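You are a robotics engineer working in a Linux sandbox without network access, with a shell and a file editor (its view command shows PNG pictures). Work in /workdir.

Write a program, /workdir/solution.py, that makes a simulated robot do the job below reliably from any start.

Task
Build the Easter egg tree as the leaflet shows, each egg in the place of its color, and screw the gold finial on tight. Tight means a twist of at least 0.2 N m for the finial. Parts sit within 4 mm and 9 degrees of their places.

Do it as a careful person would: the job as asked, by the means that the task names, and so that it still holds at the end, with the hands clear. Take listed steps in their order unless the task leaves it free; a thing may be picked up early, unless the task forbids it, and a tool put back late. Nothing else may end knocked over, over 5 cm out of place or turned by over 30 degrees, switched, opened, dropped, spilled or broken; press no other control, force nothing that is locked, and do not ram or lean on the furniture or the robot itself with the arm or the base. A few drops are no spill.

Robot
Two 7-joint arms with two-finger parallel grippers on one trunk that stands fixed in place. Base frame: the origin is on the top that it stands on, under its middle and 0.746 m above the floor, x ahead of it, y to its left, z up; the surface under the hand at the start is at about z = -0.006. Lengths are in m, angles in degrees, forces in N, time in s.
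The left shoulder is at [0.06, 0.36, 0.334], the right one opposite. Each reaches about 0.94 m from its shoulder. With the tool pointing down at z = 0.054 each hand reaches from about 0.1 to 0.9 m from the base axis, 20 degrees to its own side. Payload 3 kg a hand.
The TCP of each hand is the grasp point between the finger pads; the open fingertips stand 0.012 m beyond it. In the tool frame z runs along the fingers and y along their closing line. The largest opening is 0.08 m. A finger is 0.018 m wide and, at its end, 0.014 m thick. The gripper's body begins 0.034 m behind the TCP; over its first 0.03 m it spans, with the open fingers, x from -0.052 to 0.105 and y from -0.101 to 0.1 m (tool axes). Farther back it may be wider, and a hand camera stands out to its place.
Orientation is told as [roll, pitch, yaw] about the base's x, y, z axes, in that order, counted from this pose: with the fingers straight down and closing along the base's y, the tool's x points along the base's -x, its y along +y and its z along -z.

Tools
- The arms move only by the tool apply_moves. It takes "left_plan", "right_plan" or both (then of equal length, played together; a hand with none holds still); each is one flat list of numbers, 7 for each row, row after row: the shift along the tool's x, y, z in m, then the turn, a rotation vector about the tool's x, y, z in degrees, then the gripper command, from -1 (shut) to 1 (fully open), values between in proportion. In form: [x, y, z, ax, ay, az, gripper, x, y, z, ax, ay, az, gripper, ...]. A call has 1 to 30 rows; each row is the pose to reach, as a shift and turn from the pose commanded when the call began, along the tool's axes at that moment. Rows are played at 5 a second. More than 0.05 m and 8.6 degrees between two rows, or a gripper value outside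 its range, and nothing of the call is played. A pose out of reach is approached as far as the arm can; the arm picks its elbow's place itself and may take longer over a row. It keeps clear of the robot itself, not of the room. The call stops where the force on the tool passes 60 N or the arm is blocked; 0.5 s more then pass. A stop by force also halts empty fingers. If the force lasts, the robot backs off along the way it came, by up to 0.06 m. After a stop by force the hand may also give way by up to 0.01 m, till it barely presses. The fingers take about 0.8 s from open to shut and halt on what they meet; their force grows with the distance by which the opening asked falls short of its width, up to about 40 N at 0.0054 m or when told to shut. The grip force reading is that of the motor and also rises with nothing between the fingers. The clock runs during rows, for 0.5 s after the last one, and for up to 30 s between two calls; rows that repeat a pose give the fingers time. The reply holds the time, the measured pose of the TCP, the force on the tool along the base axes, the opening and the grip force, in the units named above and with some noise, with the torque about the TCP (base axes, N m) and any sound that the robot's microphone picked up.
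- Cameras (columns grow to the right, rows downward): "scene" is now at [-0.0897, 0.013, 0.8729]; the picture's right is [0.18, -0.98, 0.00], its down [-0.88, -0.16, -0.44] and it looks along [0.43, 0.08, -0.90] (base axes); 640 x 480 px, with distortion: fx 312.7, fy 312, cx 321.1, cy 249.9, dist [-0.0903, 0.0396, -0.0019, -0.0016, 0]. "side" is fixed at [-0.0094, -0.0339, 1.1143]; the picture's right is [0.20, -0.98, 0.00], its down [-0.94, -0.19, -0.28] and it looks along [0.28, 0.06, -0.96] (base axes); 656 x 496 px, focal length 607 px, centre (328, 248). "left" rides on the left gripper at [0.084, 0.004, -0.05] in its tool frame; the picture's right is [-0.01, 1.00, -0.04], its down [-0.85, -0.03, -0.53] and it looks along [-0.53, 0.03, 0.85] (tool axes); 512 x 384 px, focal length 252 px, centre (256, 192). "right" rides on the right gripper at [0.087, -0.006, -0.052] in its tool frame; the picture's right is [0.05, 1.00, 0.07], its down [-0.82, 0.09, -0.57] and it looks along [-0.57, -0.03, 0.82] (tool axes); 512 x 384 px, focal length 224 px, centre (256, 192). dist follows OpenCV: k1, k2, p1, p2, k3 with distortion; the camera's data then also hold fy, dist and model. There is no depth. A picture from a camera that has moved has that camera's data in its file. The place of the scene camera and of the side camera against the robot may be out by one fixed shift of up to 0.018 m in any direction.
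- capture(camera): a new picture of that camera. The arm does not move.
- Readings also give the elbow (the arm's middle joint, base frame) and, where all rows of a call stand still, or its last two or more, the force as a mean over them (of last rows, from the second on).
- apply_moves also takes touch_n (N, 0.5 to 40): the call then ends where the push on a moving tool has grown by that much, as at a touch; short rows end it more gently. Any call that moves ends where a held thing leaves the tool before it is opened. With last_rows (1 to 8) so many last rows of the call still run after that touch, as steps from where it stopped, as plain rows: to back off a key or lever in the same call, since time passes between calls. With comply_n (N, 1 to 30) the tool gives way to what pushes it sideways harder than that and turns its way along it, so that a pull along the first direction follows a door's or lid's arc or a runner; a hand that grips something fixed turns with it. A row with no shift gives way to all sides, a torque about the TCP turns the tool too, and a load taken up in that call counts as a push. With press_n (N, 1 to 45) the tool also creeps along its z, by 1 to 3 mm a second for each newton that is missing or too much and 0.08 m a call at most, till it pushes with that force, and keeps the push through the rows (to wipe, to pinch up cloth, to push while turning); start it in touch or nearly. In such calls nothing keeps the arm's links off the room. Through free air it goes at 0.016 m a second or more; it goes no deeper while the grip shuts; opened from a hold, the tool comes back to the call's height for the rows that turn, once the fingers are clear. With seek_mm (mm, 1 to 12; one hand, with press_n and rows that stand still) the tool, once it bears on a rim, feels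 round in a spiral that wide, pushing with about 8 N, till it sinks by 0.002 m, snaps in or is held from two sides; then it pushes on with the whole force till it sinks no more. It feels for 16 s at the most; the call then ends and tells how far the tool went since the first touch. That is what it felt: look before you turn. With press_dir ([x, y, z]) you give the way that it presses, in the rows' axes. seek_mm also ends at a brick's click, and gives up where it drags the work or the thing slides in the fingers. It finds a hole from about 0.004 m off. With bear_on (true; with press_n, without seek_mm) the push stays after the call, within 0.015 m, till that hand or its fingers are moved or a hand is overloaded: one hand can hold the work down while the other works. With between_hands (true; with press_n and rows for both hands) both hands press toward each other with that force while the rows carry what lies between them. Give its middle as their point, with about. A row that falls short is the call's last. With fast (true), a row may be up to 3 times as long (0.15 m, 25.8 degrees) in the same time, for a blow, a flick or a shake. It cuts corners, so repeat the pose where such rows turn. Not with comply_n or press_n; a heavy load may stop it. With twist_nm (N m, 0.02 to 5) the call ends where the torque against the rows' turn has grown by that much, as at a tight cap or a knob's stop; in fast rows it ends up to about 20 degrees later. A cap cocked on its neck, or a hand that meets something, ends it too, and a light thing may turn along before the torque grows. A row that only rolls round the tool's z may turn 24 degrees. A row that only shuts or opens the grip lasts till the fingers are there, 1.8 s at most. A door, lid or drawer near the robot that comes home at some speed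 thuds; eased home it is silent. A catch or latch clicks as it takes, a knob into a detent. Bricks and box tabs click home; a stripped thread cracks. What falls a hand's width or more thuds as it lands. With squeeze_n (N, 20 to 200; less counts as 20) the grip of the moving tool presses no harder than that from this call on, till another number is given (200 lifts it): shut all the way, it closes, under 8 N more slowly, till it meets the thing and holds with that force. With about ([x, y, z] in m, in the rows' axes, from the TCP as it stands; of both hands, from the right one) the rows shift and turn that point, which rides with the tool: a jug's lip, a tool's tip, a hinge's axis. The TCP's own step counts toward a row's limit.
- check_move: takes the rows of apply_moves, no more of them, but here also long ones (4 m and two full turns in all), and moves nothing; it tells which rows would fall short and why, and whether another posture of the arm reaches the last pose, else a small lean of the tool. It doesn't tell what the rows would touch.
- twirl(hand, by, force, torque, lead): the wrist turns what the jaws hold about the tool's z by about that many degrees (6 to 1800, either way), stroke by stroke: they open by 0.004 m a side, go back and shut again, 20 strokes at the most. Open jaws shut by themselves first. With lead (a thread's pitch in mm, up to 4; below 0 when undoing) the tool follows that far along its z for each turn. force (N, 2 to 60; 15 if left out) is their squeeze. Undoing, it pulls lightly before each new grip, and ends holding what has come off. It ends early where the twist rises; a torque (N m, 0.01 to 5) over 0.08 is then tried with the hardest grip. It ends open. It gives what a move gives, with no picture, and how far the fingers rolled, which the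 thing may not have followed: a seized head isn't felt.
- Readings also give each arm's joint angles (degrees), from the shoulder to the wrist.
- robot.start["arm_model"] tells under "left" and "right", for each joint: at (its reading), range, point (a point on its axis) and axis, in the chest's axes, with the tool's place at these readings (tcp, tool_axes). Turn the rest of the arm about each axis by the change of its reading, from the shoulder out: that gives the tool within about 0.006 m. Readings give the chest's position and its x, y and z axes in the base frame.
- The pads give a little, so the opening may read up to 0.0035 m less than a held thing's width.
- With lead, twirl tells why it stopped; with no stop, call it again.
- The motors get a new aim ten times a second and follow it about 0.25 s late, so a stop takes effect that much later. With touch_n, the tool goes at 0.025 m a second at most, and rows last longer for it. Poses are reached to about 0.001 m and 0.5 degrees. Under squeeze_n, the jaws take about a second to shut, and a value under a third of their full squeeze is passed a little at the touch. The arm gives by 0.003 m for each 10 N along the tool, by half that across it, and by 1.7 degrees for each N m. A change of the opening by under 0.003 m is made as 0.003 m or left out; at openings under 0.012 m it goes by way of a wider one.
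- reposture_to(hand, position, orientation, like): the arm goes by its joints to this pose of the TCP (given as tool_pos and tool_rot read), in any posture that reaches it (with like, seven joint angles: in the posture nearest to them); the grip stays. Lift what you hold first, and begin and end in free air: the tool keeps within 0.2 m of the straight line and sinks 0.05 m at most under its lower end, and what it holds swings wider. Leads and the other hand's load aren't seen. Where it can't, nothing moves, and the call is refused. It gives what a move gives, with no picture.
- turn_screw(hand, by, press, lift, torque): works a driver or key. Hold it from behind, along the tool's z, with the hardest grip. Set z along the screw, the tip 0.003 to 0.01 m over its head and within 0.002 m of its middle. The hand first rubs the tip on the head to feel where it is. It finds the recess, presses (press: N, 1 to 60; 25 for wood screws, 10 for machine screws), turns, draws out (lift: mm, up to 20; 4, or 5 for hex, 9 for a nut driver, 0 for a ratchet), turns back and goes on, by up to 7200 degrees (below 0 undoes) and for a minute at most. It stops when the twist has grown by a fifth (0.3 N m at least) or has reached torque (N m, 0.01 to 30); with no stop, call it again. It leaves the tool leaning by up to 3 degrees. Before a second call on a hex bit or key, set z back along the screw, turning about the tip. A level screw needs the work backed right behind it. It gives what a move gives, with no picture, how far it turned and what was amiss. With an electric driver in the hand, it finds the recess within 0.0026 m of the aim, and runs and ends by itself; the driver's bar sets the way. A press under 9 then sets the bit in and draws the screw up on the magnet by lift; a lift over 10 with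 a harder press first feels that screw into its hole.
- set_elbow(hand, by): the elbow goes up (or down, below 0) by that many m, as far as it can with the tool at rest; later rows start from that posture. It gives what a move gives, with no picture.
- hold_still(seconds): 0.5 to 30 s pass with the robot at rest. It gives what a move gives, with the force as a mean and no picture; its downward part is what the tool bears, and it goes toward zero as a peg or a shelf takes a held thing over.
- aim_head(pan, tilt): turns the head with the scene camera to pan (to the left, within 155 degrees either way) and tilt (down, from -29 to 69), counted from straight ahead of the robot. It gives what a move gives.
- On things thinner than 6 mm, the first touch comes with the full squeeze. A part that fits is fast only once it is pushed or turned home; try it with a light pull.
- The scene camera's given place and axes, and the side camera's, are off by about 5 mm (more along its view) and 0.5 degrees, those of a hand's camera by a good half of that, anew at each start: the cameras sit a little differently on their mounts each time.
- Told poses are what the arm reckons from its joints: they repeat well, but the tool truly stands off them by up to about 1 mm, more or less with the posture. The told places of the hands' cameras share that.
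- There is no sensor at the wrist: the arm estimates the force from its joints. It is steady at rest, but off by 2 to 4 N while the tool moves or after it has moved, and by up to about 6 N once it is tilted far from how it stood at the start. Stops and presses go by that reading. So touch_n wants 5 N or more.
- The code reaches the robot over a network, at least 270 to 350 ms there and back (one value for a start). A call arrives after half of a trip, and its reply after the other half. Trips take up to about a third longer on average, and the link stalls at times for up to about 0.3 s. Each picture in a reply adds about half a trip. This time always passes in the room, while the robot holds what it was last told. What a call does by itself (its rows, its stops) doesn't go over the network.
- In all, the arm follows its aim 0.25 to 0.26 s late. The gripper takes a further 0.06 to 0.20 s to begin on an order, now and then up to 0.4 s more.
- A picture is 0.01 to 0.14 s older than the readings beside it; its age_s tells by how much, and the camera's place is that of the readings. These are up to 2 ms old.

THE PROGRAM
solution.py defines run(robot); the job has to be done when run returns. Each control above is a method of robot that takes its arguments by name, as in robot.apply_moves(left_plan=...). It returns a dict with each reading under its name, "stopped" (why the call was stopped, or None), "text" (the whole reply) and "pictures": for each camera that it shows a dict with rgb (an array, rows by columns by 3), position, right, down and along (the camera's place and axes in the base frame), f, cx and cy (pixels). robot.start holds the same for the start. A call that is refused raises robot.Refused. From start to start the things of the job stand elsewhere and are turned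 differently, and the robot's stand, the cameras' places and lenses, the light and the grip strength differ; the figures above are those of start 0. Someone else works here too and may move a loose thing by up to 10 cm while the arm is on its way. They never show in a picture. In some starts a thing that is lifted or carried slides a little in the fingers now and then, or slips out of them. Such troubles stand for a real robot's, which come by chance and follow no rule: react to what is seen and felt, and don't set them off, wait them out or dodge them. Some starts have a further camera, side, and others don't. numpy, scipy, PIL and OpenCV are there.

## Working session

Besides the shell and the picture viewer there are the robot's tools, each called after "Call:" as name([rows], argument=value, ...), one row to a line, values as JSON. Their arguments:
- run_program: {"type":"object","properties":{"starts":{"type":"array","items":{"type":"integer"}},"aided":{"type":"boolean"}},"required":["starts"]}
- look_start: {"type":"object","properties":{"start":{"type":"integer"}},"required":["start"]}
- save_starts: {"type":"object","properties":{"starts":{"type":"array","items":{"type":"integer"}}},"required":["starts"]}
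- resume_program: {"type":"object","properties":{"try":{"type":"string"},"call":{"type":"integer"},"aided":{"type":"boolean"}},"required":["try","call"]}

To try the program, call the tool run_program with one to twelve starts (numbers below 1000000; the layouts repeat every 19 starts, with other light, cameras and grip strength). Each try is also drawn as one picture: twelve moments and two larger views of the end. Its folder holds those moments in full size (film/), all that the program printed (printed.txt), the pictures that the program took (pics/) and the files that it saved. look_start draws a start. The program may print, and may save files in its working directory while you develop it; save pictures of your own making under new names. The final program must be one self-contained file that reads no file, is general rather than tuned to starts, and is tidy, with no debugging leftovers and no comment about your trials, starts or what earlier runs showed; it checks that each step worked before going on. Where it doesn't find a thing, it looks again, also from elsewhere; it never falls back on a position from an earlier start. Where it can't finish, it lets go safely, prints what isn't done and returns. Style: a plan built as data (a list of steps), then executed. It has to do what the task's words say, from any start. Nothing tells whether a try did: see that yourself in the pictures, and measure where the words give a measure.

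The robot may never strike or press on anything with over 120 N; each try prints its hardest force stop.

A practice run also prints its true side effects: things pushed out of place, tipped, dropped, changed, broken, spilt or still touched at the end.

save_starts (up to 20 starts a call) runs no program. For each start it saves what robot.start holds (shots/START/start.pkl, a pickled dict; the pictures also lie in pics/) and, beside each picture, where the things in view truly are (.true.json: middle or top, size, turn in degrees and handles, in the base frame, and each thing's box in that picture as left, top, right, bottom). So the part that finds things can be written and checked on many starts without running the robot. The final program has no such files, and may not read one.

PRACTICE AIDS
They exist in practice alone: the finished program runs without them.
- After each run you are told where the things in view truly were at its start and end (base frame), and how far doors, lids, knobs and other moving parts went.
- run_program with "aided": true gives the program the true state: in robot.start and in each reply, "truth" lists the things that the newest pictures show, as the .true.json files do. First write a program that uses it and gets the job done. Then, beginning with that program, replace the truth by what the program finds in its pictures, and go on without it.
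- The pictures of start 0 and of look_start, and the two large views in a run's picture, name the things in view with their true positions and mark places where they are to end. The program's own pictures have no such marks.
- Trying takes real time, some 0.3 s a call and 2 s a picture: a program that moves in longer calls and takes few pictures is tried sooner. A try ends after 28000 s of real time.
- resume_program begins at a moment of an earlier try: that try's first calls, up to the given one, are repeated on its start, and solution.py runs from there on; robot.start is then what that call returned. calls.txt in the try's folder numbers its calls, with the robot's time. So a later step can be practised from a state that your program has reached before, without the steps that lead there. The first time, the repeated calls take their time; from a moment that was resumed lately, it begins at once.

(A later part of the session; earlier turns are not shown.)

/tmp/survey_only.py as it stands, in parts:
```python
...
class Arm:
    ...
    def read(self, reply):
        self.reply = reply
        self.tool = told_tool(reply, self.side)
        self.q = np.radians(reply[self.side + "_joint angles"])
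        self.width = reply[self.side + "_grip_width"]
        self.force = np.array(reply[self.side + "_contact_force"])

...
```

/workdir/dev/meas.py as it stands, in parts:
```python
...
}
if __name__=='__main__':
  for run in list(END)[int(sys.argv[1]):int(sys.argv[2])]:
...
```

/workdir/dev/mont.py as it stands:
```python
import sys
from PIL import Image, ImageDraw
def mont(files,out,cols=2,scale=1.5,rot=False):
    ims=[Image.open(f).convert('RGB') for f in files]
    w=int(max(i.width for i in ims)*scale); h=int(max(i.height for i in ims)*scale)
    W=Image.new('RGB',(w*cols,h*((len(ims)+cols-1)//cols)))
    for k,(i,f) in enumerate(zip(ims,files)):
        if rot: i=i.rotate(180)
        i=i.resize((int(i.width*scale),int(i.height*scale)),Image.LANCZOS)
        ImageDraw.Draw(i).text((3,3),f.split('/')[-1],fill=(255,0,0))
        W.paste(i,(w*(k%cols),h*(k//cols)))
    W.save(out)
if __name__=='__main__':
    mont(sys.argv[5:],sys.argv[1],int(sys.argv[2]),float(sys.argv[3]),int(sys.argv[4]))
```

Call:
run_program(starts=[313,316,307,311,301])

```text
start 313: the program ran to its end; ended at 1686 s after 974 calls; force stops 0; side effects: none; picture: runs/093_start313/film.png
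truly, at the start (base frame, m): longest branch middle [0.331, 0.272, 0.027], turned 94.0 degrees; spacer bead middle [0.476, -0.119, 0.019], turned 20.0 degrees; pink peg egg middle [0.372, -0.111, 0.027], turned 87.0 degrees; blue peg egg middle [0.372, -0.201, 0.027], turned -94.0 degrees; long branch middle [0.461, 0.27, 0.027], turned 81.0 degrees; spacer bead middle [0.271, 0.12, 0.019], turned 117.0 degrees; yellow peg egg middle [0.249, -0.18, 0.027], turned -104.0 degrees; green peg egg middle [0.467, -0.375, 0.019], turned -19.0 degrees; short branch middle [0.263, 0.271, 0.027], turned 77.0 degrees; spacer bead middle [0.171, 0.113, 0.011], turned 119.0 degrees; blue peg egg middle [0.349, -0.374, 0.019], turned -94.0 degrees; pink peg egg middle [0.59, -0.251, 0.012], turned 86.0 degrees; shortest branch middle [0.384, 0.277, 0.027], turned -77.0 degrees; spacer bead middle [0.258, -0.135, 0.019], turned -130.0 degrees; green peg egg middle [0.417, -0.325, 0.027], turned 49.0 degrees; yellow peg egg middle [0.587, -0.204, 0.012], turned 152.0 degrees
truly, at the end (base frame, m): longest branch middle [0.382, 0.041, 0.061], turned 95.0 degrees; spacer bead middle [0.382, 0.04, 0.075], turned 145.0 degrees; pink peg egg middle [0.372, 0.162, 0.082], turned -63.0 degrees; blue peg egg middle [0.393, -0.08, 0.082], turned -125.0 degrees; long branch middle [0.382, 0.04, 0.098], turned -175.0 degrees; spacer bead middle [0.382, 0.04, 0.184], turned 125.0 degrees; yellow peg egg middle [0.283, 0.033, 0.119], turned 92.0 degrees; green peg egg middle [0.329, 0.037, 0.192], turned 71.0 degrees; short branch middle [0.382, 0.04, 0.134], turned 94.0 degrees; spacer bead middle [0.382, 0.041, 0.148], turned -155.0 degrees; blue peg egg middle [0.377, 0.113, 0.155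], turned -139.0 degrees; pink peg egg middle [0.388, -0.032, 0.155], turned 139.0 degrees; shortest branch middle [0.382, 0.041, 0.17], turned 4.0 degrees; spacer bead middle [0.382, 0.04, 0.111], turned -49.0 degrees; green peg egg middle [0.481, 0.048, 0.119], turned -41.0 degrees; yellow peg egg middle [0.435, 0.045, 0.192], turned 117.0 degrees
The bead is hard to make out in the hand.
The finial takes 0.52 N m.
To set the yellow egg on the shortest branch: the fingers did not close on the yellow egg.
Not done: thread a bead on the shortest branch

start 316: the program ran to its end; ended at 1459 s after 915 calls; force stops 0; side effects: none; picture: runs/093_start316/film.png
truly, at the start (base frame, m): longest branch middle [0.349, 0.253, 0.027], turned 87.0 degrees; spacer bead middle [0.146, -0.053, 0.012], turned -130.0 degrees; pink peg egg middle [0.289, -0.394, 0.02], turned 172.0 degrees; blue peg egg middle [0.305, -0.189, 0.027], turned 164.0 degrees; long branch middle [0.461, 0.24, 0.027], turned -81.0 degrees; spacer bead middle [0.188, -0.165, 0.02], turned 112.0 degrees; yellow peg egg middle [0.261, -0.054, 0.027], turned -92.0 degrees; green peg egg middle [0.326, -0.09, 0.027], turned -96.0 degrees; short branch middle [0.268, 0.258, 0.027], turned 107.0 degrees; spacer bead middle [0.481, -0.147, 0.02], turned -136.0 degrees; blue peg egg middle [0.418, -0.39, 0.02], turned -125.0 degrees; pink peg egg middle [0.367, -0.253, 0.027], turned 67.0 degrees; shortest branch middle [0.393, 0.251, 0.027], turned 90.0 degrees; spacer bead middle [0.375, -0.343, 0.02], turned 108.0 degrees; green peg egg middle [0.214, 0.281, 0.027], turned 173.0 degrees; yellow peg egg middle [0.45, -0.241, 0.027], turned 32.0 degrees
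truly, at the end (base frame, m): longest branch middle [0.364, 0.021, 0.061], turned 89.0 degrees; spacer bead middle [0.364, 0.02, 0.18], turned 84.0 degrees; pink peg egg middle [0.365, 0.138, 0.081], turned -39.0 degrees; blue peg egg middle [0.364, 0.092, 0.152], turned -1.0 degrees; long branch middle [0.364, 0.02, 0.096], turned 179.0 degrees; spacer bead middle [0.364, 0.021, 0.109], turned -69.0 degrees; yellow peg egg middle [0.416, 0.02, 0.187], turned 42.0 degrees; green peg egg middle [0.46, 0.019, 0.117], turned -82.0 degrees; short branch middle [0.364, 0.021, 0.131], turned 90.0 degrees; spacer bead middle [0.364, 0.021, 0.074], turned -136.0 degrees; blue peg egg middle [0.362, -0.097, 0.081], turned 100.0 degrees; pink peg egg middle [0.365, -0.05, 0.152], turned -53.0 degrees; shortest branch middle [0.364, 0.021, 0.167], turned -180.0 degrees; spacer bead middle [0.364, 0.02, 0.144], turned -17.0 degrees; green peg egg middle [0.312, 0.02, 0.187], turned 38.0 degrees; yellow peg egg middle [0.268, 0.022, 0.117], turned -180.0 degrees
The finial takes 0.46 N m.
The blue egg is hard to make out in the hand.
The tree is built and its finial is tight.

start 307: the program ran to its end; ended at 1636 s after 978 calls; force stops 0; side effects: none; picture: runs/093_start307/film.png
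truly, at the start (base frame, m): longest branch middle [0.429, 0.289, 0.027], turned 75.0 degrees; spacer bead middle [0.421, -0.205, 0.019], turned 145.0 degrees; pink peg egg middle [0.504, -0.196, 0.027], turned -92.0 degrees; blue peg egg middle [0.349, -0.159, 0.027], turned 17.0 degrees; long branch middle [0.545, 0.292, 0.027], turned 83.0 degrees; spacer bead middle [0.489, -0.339, 0.019], turned -13.0 degrees; yellow peg egg middle [0.381, -0.056, 0.027], turned 126.0 degrees; green peg egg middle [0.253, -0.121, 0.027], turned -148.0 degrees; short branch middle [0.358, 0.289, 0.027], turned 73.0 degrees; spacer bead middle [0.211, 0.069, 0.011], turned 167.0 degrees; blue peg egg middle [0.474, -0.12, 0.027], turned -49.0 degrees; pink peg egg middle [0.454, -0.238, 0.027], turned -154.0 degrees; shortest branch middle [0.491, 0.279, 0.027], turned -97.0 degrees; spacer bead middle [0.23, -0.002, 0.019], turned 69.0 degrees; green peg egg middle [0.336, -0.326, 0.027], turned -170.0 degrees; yellow peg egg middle [0.262, 0.233, 0.027], turned 87.0 degrees
truly, at the end (base frame, m): longest branch middle [0.423, 0.048, 0.063], turned 83.0 degrees; spacer bead middle [0.423, 0.049, 0.189], turned -18.0 degrees; pink peg egg middle [0.415, -0.026, 0.159], turned -47.0 degrees; blue peg egg middle [0.409, -0.075, 0.084], turned 32.0 degrees; long branch middle [0.424, 0.049, 0.1], turned 173.0 degrees; spacer bead middle [0.424, 0.048, 0.114], turned -13.0 degrees; yellow peg egg middle [0.479, 0.042, 0.197], turned -99.0 degrees; green peg egg middle [0.526, 0.036, 0.122], turned -118.0 degrees; short branch middle [0.424, 0.049, 0.137], turned 83.0 degrees; spacer bead middle [0.424, 0.049, 0.151], turned 178.0 degrees; blue peg egg middle [0.433, 0.123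, 0.159], turned 57.0 degrees; pink peg egg middle [0.438, 0.172, 0.084], turned 57.0 degrees; shortest branch middle [0.424, 0.049, 0.175], turned -8.0 degrees; spacer bead middle [0.423, 0.048, 0.076], turned 18.0 degrees; green peg egg middle [0.369, 0.056, 0.197], turned 41.0 degrees; yellow peg egg middle [0.322, 0.062, 0.122], turned -47.0 degrees
A yellow egg is nowhere to be seen.
The finial takes 0.50 N m.
To set the yellow egg on the shortest branch: the part for it is not to be found.
The tree is built and its finial is tight.

start 311: the program ran to its end; ended at 1276 s after 802 calls; force stops 0; side effects: none; picture: runs/093_start311/film.png
truly, at the start (base frame, m): longest branch middle [0.361, 0.234, 0.024], turned 88.0 degrees; spacer bead middle [0.169, 0.045, 0.009], turned 69.0 degrees; pink peg egg middle [0.403, -0.26, 0.023], turned 175.0 degrees; blue peg egg middle [0.364, -0.431, 0.016], turned 125.0 degrees; long branch middle [0.471, 0.227, 0.024], turned 103.0 degrees; spacer bead middle [0.209, -0.156, 0.016], turned 91.0 degrees; yellow peg egg middle [0.335, -0.262, 0.023], turned -133.0 degrees; green peg egg middle [0.469, -0.43, 0.016], turned -2.0 degrees; short branch middle [0.277, 0.227, 0.02], turned -67.0 degrees; spacer bead middle [0.267, -0.121, 0.016], turned -73.0 degrees; blue peg egg middle [0.22, 0.139, 0.024], turned -104.0 degrees; pink peg egg middle [0.426, -0.371, 0.024], turned -126.0 degrees; shortest branch middle [0.412, 0.218, 0.024], turned 86.0 degrees; spacer bead middle [0.348, -0.123, 0.016], turned 38.0 degrees; green peg egg middle [0.355, -0.315, 0.023], turned -6.0 degrees; yellow peg egg middle [0.344, -0.204, 0.023], turned 55.0 degrees
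truly, at the end (base frame, m): longest branch middle [0.368, -0.014, 0.058], turned 86.0 degrees; spacer bead middle [0.368, -0.014, 0.18], turned -82.0 degrees; pink peg egg middle [0.377, 0.106, 0.079], turned -80.0 degrees; blue peg egg middle [0.374, 0.058, 0.151], turned 95.0 degrees; long branch middle [0.369, -0.014, 0.094], turned 176.0 degrees; spacer bead middle [0.368, -0.014, 0.107], turned 9.0 degrees; yellow peg egg middle [0.27, -0.006, 0.115], turned -104.0 degrees; green peg egg middle [0.467, -0.021, 0.115], turned 12.0 degrees; short branch middle [0.368, -0.014, 0.13], turned 86.0 degrees; spacer bead middle [0.368, -0.014, 0.071], turned -43.0 degrees; blue peg egg middle [0.359, -0.134, 0.079], turned 135.0 degrees; pink peg egg middle [0.363, -0.086, 0.151], turned -172.0 degrees; shortest branch middle [0.368, -0.014, 0.166], turned 175.0 degrees; spacer bead middle [0.368, -0.014, 0.144], turned 36.0 degrees; green peg egg middle [0.315, -0.009, 0.187], turned 173.0 degrees; yellow peg egg middle [0.421, -0.019, 0.187], turned 71.0 degrees
The finial takes 0.46 N m.
The tree is built and its finial is tight.

start 301: the program ran to its end; ended at 1457 s after 905 calls; force stops 0; side effects: none; picture: runs/093_start301/film.png
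truly, at the start (base frame, m): longest branch middle [0.37, 0.221, 0.027], turned -96.0 degrees; spacer bead middle [0.173, -0.026, 0.012], turned 26.0 degrees; pink peg egg middle [0.505, 0.027, 0.027], turned -101.0 degrees; blue peg egg middle [0.322, -0.37, 0.027], turned 133.0 degrees; long branch middle [0.479, 0.229, 0.027], turned 95.0 degrees; spacer bead middle [0.317, -0.186, 0.02], turned -139.0 degrees; yellow peg egg middle [0.195, -0.182, 0.027], turned 79.0 degrees; green peg egg middle [0.371, -0.4, 0.027], turned -50.0 degrees; short branch middle [0.296, 0.234, 0.027], turned 76.0 degrees; spacer bead middle [0.333, -0.316, 0.02], turned 7.0 degrees; blue peg egg middle [0.36, -0.44, 0.02], turned 6.0 degrees; pink peg egg middle [0.533, -0.336, 0.013], turned 15.0 degrees; shortest branch middle [0.415, 0.209, 0.027], turned 81.0 degrees; spacer bead middle [0.131, -0.131, 0.012], turned 71.0 degrees; green peg egg middle [0.239, -0.149, 0.027], turned -95.0 degrees; yellow peg egg middle [0.526, -0.387, 0.013], turned -86.0 degrees
truly, at the end (base frame, m): longest branch middle [0.382, -0.023, 0.063], turned -95.0 degrees; spacer bead middle [0.382, -0.023, 0.188], turned 35.0 degrees; pink peg egg middle [0.392, 0.101, 0.084], turned 53.0 degrees; blue peg egg middle [0.388, 0.052, 0.159], turned 177.0 degrees; long branch middle [0.382, -0.023, 0.1], turned -4.0 degrees; spacer bead middle [0.382, -0.023, 0.076], turned 42.0 degrees; yellow peg egg middle [0.281, -0.017, 0.122], turned -71.0 degrees; green peg egg middle [0.483, -0.029, 0.121], turned -20.0 degrees; short branch middle [0.382, -0.023, 0.137], turned 86.0 degrees; spacer bead middle [0.382, -0.023, 0.114], turned -99.0 degrees; blue peg egg middle [0.373, -0.146, 0.084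], turned 21.0 degrees; pink peg egg middle [0.377, -0.097, 0.159], turned -48.0 degrees; shortest branch middle [0.382, -0.023, 0.174], turned -4.0 degrees; spacer bead middle [0.382, -0.023, 0.151], turned -110.0 degrees; green peg egg middle [0.328, -0.019, 0.196], turned -50.0 degrees; yellow peg egg middle [0.437, -0.027, 0.196], turned -28.0 degrees
The finial takes 0.46 N m.
The tree is built and its finial is tight.
```

```bash
cd /workdir; cat /tmp/m1.txt /tmp/m2.txt /tmp/g.txt; python - <<'E'
s=open('dev/meas.py').read()
new='''END={
 '093_start313':[(372,162),(393,-80),(481,48),(283,33),(377,113),(388,-32),(435,45),(329,37),(382,40.4)],
 '093_start316':[(365,138),(362,-97),(460,19),(268,22),(364,92),(365,-50),(416,20),(312,20),(364,20.6)],
 '093_start307':[(438,172),(409,-75),(526,36),(322,62),(433,123),(415,-26),(479,42),(369,56),(423.6,48.6)],
 '093_start311':[(377,106),(359,-134),(467,-21),(270,-6),(374,58),(363,-86),(421,-19),(315,-9),(368.2,-14)],
 '093_start301':[(392,101),(373,-146),(483,-29),(281,-17),(388,52),(377,-97),(437,-27),(328,-19),(382,-23)],
}
if __name__'''
open('dev/meas.py','w').write(s.replace("if __name__",new))
E
R="093_start313 093_start316 093_start307 093_start311 093_start301"
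(timeout 400 python -m dev.g2 /tmp/g2.png $R > /tmp/g2.txt 2>&1 &); timeout 400 python -m dev.meas 0 5; cat /tmp/g2.txt; cat dev/chk.py
```

```text
090_start303 mat yaw -6.1 post moved 2.1 mm branch deg [0.5, 0.5, 0.5, 1.2] worst egg 1.6 mm
090_start309 mat yaw 6.4 post moved 0.9 mm branch deg [-0.6, 0.4, 1.7, 1.2] worst egg 2.9 mm
090_start305 mat yaw -5.5 post moved 2.7 mm branch deg [2.0, 3.4, 3.4, 1.6] worst egg 6.3 mm
090_start302 mat yaw -5.0 post moved 0.1 mm branch deg [0.1, 1.3, 1.1, 1.3] worst egg 2.6 mm
090_start319 mat yaw 5.2 post moved 0.9 mm branch deg [0.9, 1.0, 0.8, 0.3] worst egg 2.0 mm
090_start300 mat yaw 5.2 post moved 0.8 mm branch deg [-0.4, -0.2, -1.2, -0.3] worst egg 1.5 mm
090_start303 stand turned 0.0 corr 0.35 next 0.13 moved [-0.735 -1.403  0.223]
090_start309 stand turned 0.5 corr 0.34 next 0.07 moved [0.022 0.568 0.277]
090_start305 stand turned 3.5 corr 0.25 next 0.06 moved [-1.867 -2.772  0.299]
090_start302 stand turned 0.0 corr 0.52 next 0.24 moved [ 0.285 -0.195  0.136]
090_start319 stand turned 0.5 corr 0.42 next 0.19 moved [ 0.966 -1.047 -0.108]
090_start300 stand turned 0.5 corr 0.31 next 0.18 moved [0.839 0.698 0.669]
093_start313 mat yaw 4.5 post moved 0.6 mm branch deg [0.5, -0.1, -0.1, -0.2] worst egg 1.6 mm
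093_start316 mat yaw -0.4 post moved 3.1 mm branch deg [-0.3, -0.5, 0.8, 0.4] worst egg 1.6 mm
093_start307 mat yaw -6.5 post moved 2.6 mm branch deg [-0.2, -0.7, -0.4, -0.7] worst egg 1.8 mm
093_start311 mat yaw -4.3 post moved 1.4 mm branch deg [-0.0, -0.1, -0.1, -1.1] worst egg 1.2 mm
093_start301 mat yaw -4.8 post moved 3.4 mm branch deg [0.4, 1.4, 0.5, 0.6] worst egg 2.5 mm
093_start313 stand turned 0.0 corr 0.12 next 0.10 moved [-0.934  1.345 -0.145]
093_start316 stand turned 0.5 corr 0.33 next 0.18 moved [-2.353 -1.484  0.344]
093_start307 stand turned 0.0 corr 0.19 next 0.11 moved [-1.704  1.696  0.266]
"""montage: leaflet close-up and last tree picture of each run"""
import sys,glob,json,numpy as np,cv2
cols=[]
for run in sys.argv[1:]:
    P=sorted(glob.glob('runs/%s/pics/*_[lr]*.png'%run),key=lambda p:int(p.split('/')[-1].split('_')[0]))
    hand=[p for p in P if not p.split('/')[-1].startswith('000')]
    def upright(p):
        im=cv2.imread(p); d=json.load(open(p[:-4]+'.json'))
        return cv2.rotate(im,cv2.ROTATE_180) if d['down'][2]>0 else im
    a=[upright(p) for p in (hand[8],hand[-1])]
    a=np.vstack([cv2.resize(x,(400,300),interpolation=cv2.INTER_AREA) for x in a]); cv2.putText(a,run,(4,16),0,0.55,(0,0,255),2); cols.append(a)
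cv2.imwrite('/tmp/a.png',np.hstack(cols))
```

```bash
cd /workdir && sleep 20; cat /tmp/g2.txt; python -m dev.chk 090_start303 090_start309 090_start305 090_start302 && cp /tmp/a.png /tmp/a1.png && python -m dev.chk 090_start319 090_start300 093_start313 093_start316 && cp /tmp/a.png /tmp/a2.png && python -m dev.chk 093_start307 093_start311 093_start301 && cp /tmp/a.png /tmp/a3.png; F=$(ls runs/093_start313/pics/*.png | sort -t/ -k4 -n | tail -6); echo $F; python dev/mont.py /tmp/m.png 3 1.2 1 $F
```

```text
093_start313 stand turned 0.0 corr 0.12 next 0.10 moved [-0.934  1.345 -0.145]
093_start316 stand turned 0.5 corr 0.33 next 0.18 moved [-2.353 -1.484  0.344]
093_start307 stand turned 0.0 corr 0.19 next 0.11 moved [-1.704  1.696  0.266]
093_start311 stand turned -1.0 corr 0.24 next 0.10 moved [-0.066 -0.383  0.131]
093_start301 stand turned 1.5 corr 0.32 next 0.12 moved [-1.59  -2.191 -0.05 ]
runs/093_start313/pics/1024_right.png runs/093_start313/pics/1026_right.png runs/093_start313/pics/1028_right.png runs/093_start313/pics/1031_right.png runs/093_start313/pics/1033_right.png runs/093_start313/pics/1035_right.png
```

View /tmp/a1.png

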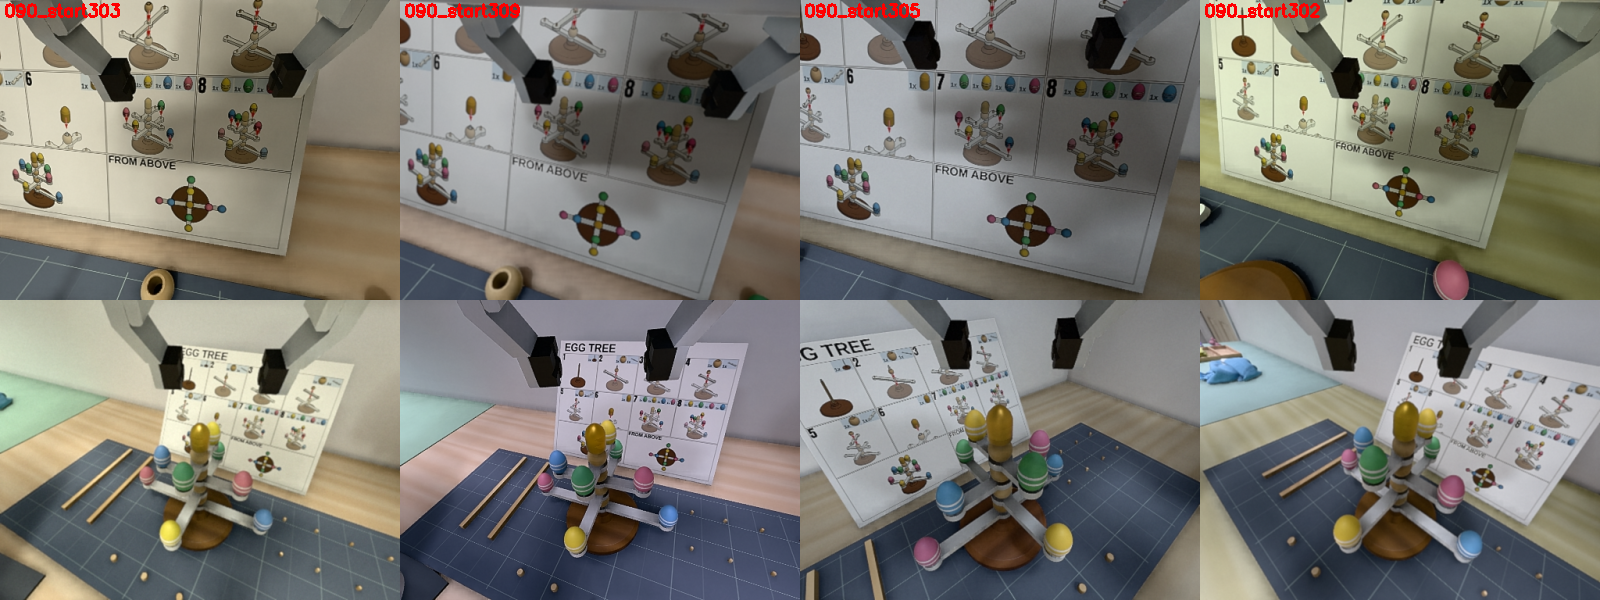

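View /tmp/a2.png

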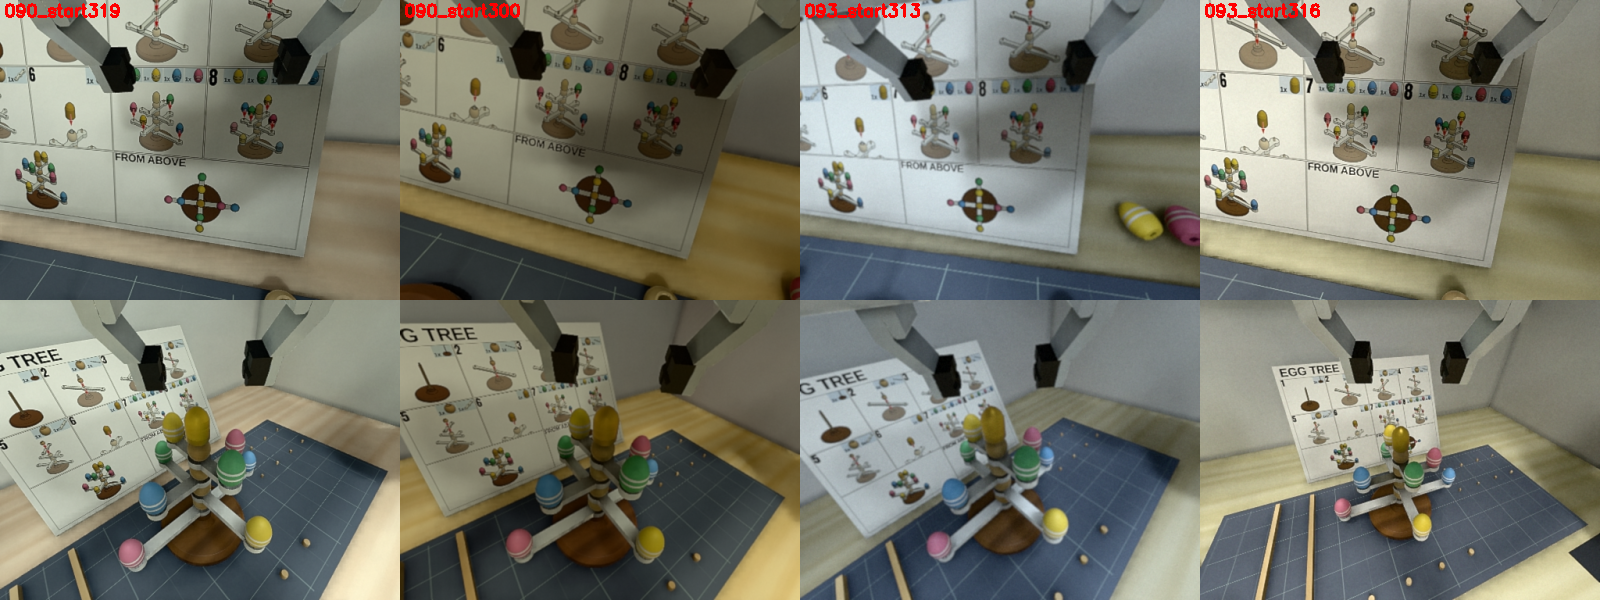

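View /tmp/a3.png

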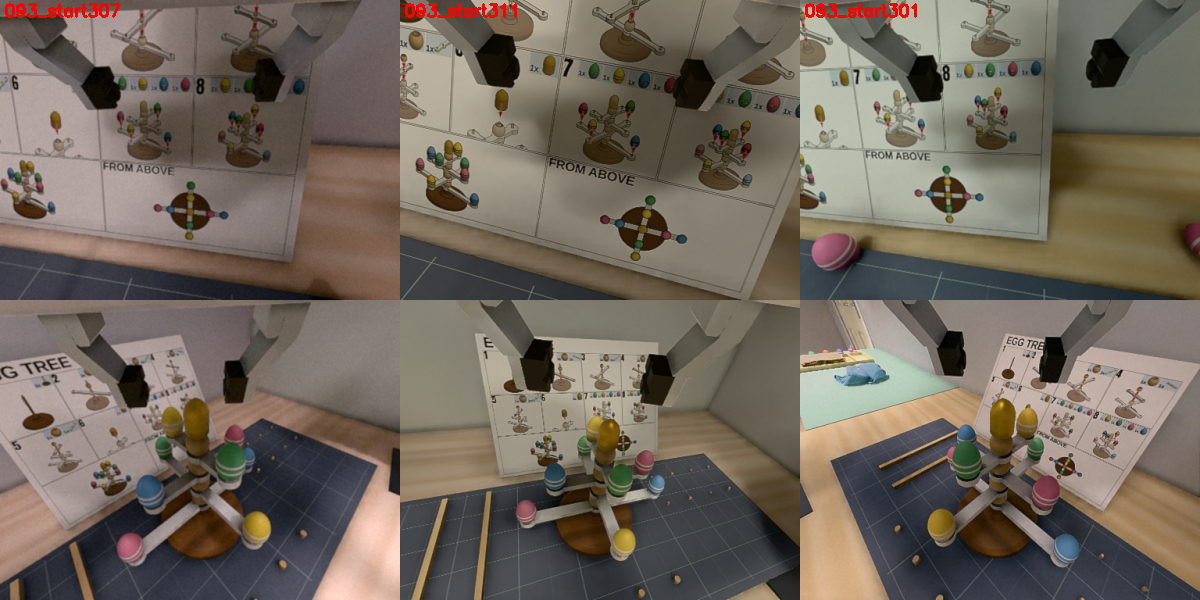

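View /tmp/m.png

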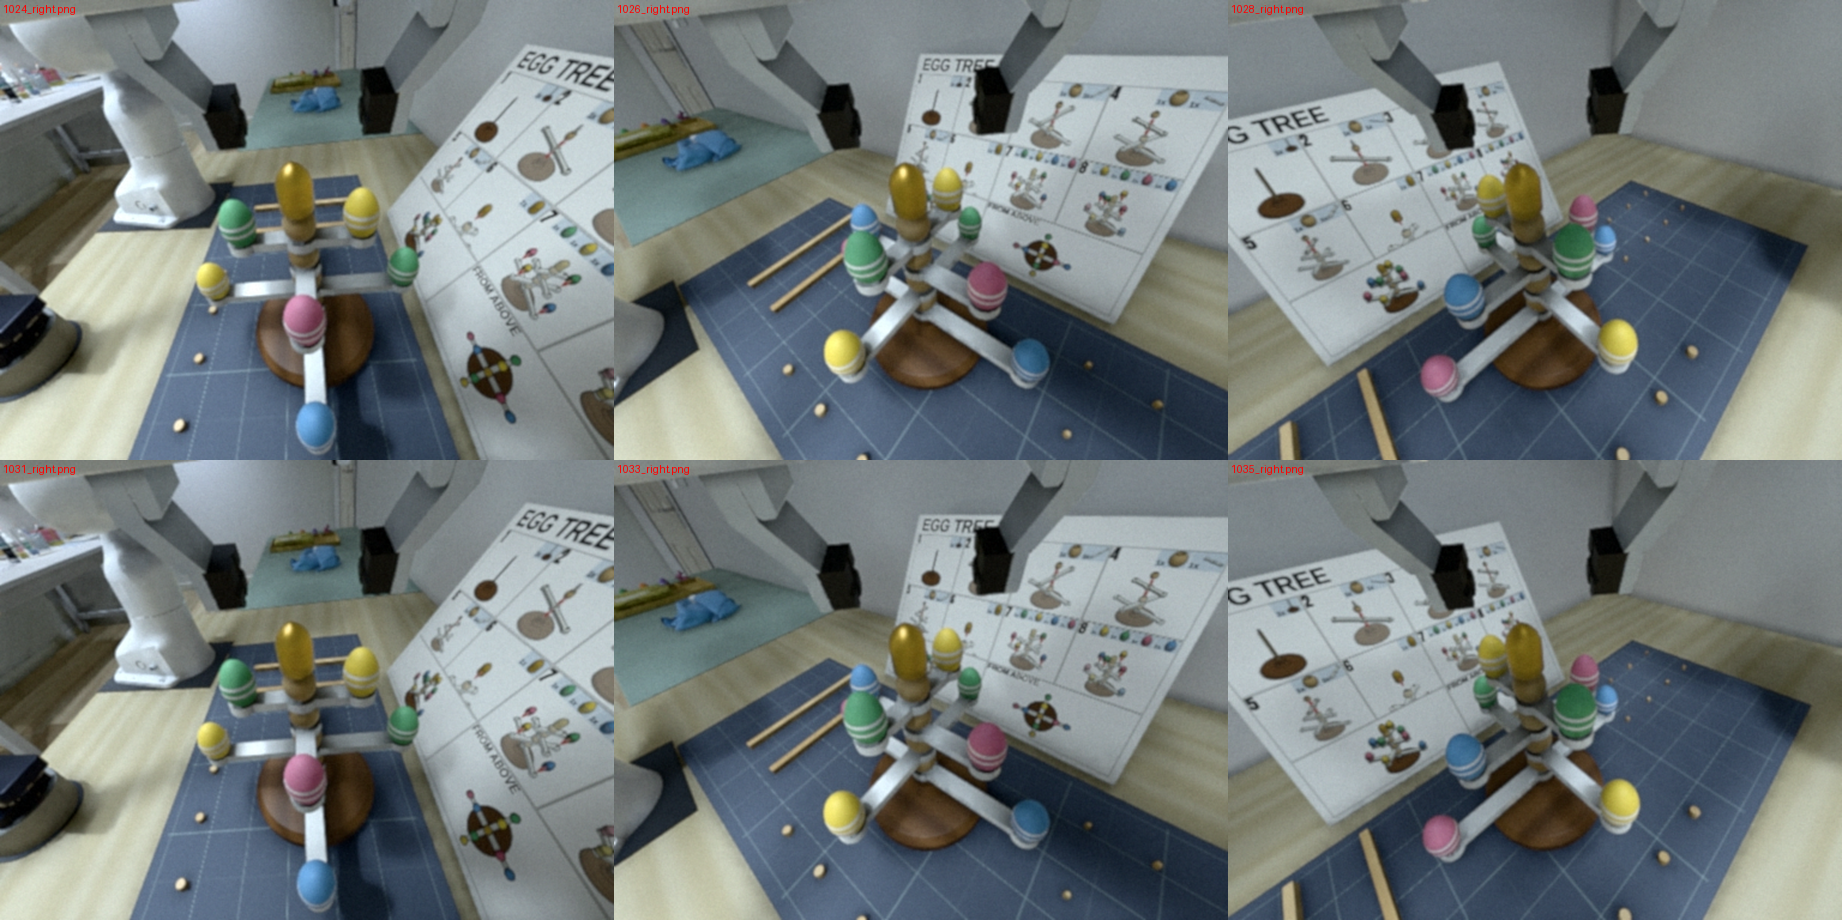

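```bash
cd /workdir && cmp solution.py runs/093_start301/solution.py && cmp solution.py runs/090_start303/solution.py && echo identical; grep -n -E "^(import|from) " solution.py; grep -n -i -E "debug|truth|imwrite|imread|pickle|[^_]open\(|trial|earlier run" solution.py | wc -l
```

```text
identical
2:import functools
3:import heapq
4:import itertools
5:from contextlib import contextmanager
6:from dataclasses import dataclass, field
8:import cv2
9:import numpy as np
10:from scipy.interpolate import CubicSpline
11:from scipy.optimize import least_squares, linear_sum_assignment
12:from scipy.sparse.csgraph import dijkstra
13:from scipy.spatial.distance import cdist
14:from scipy.spatial.transform import Rotation
0
```

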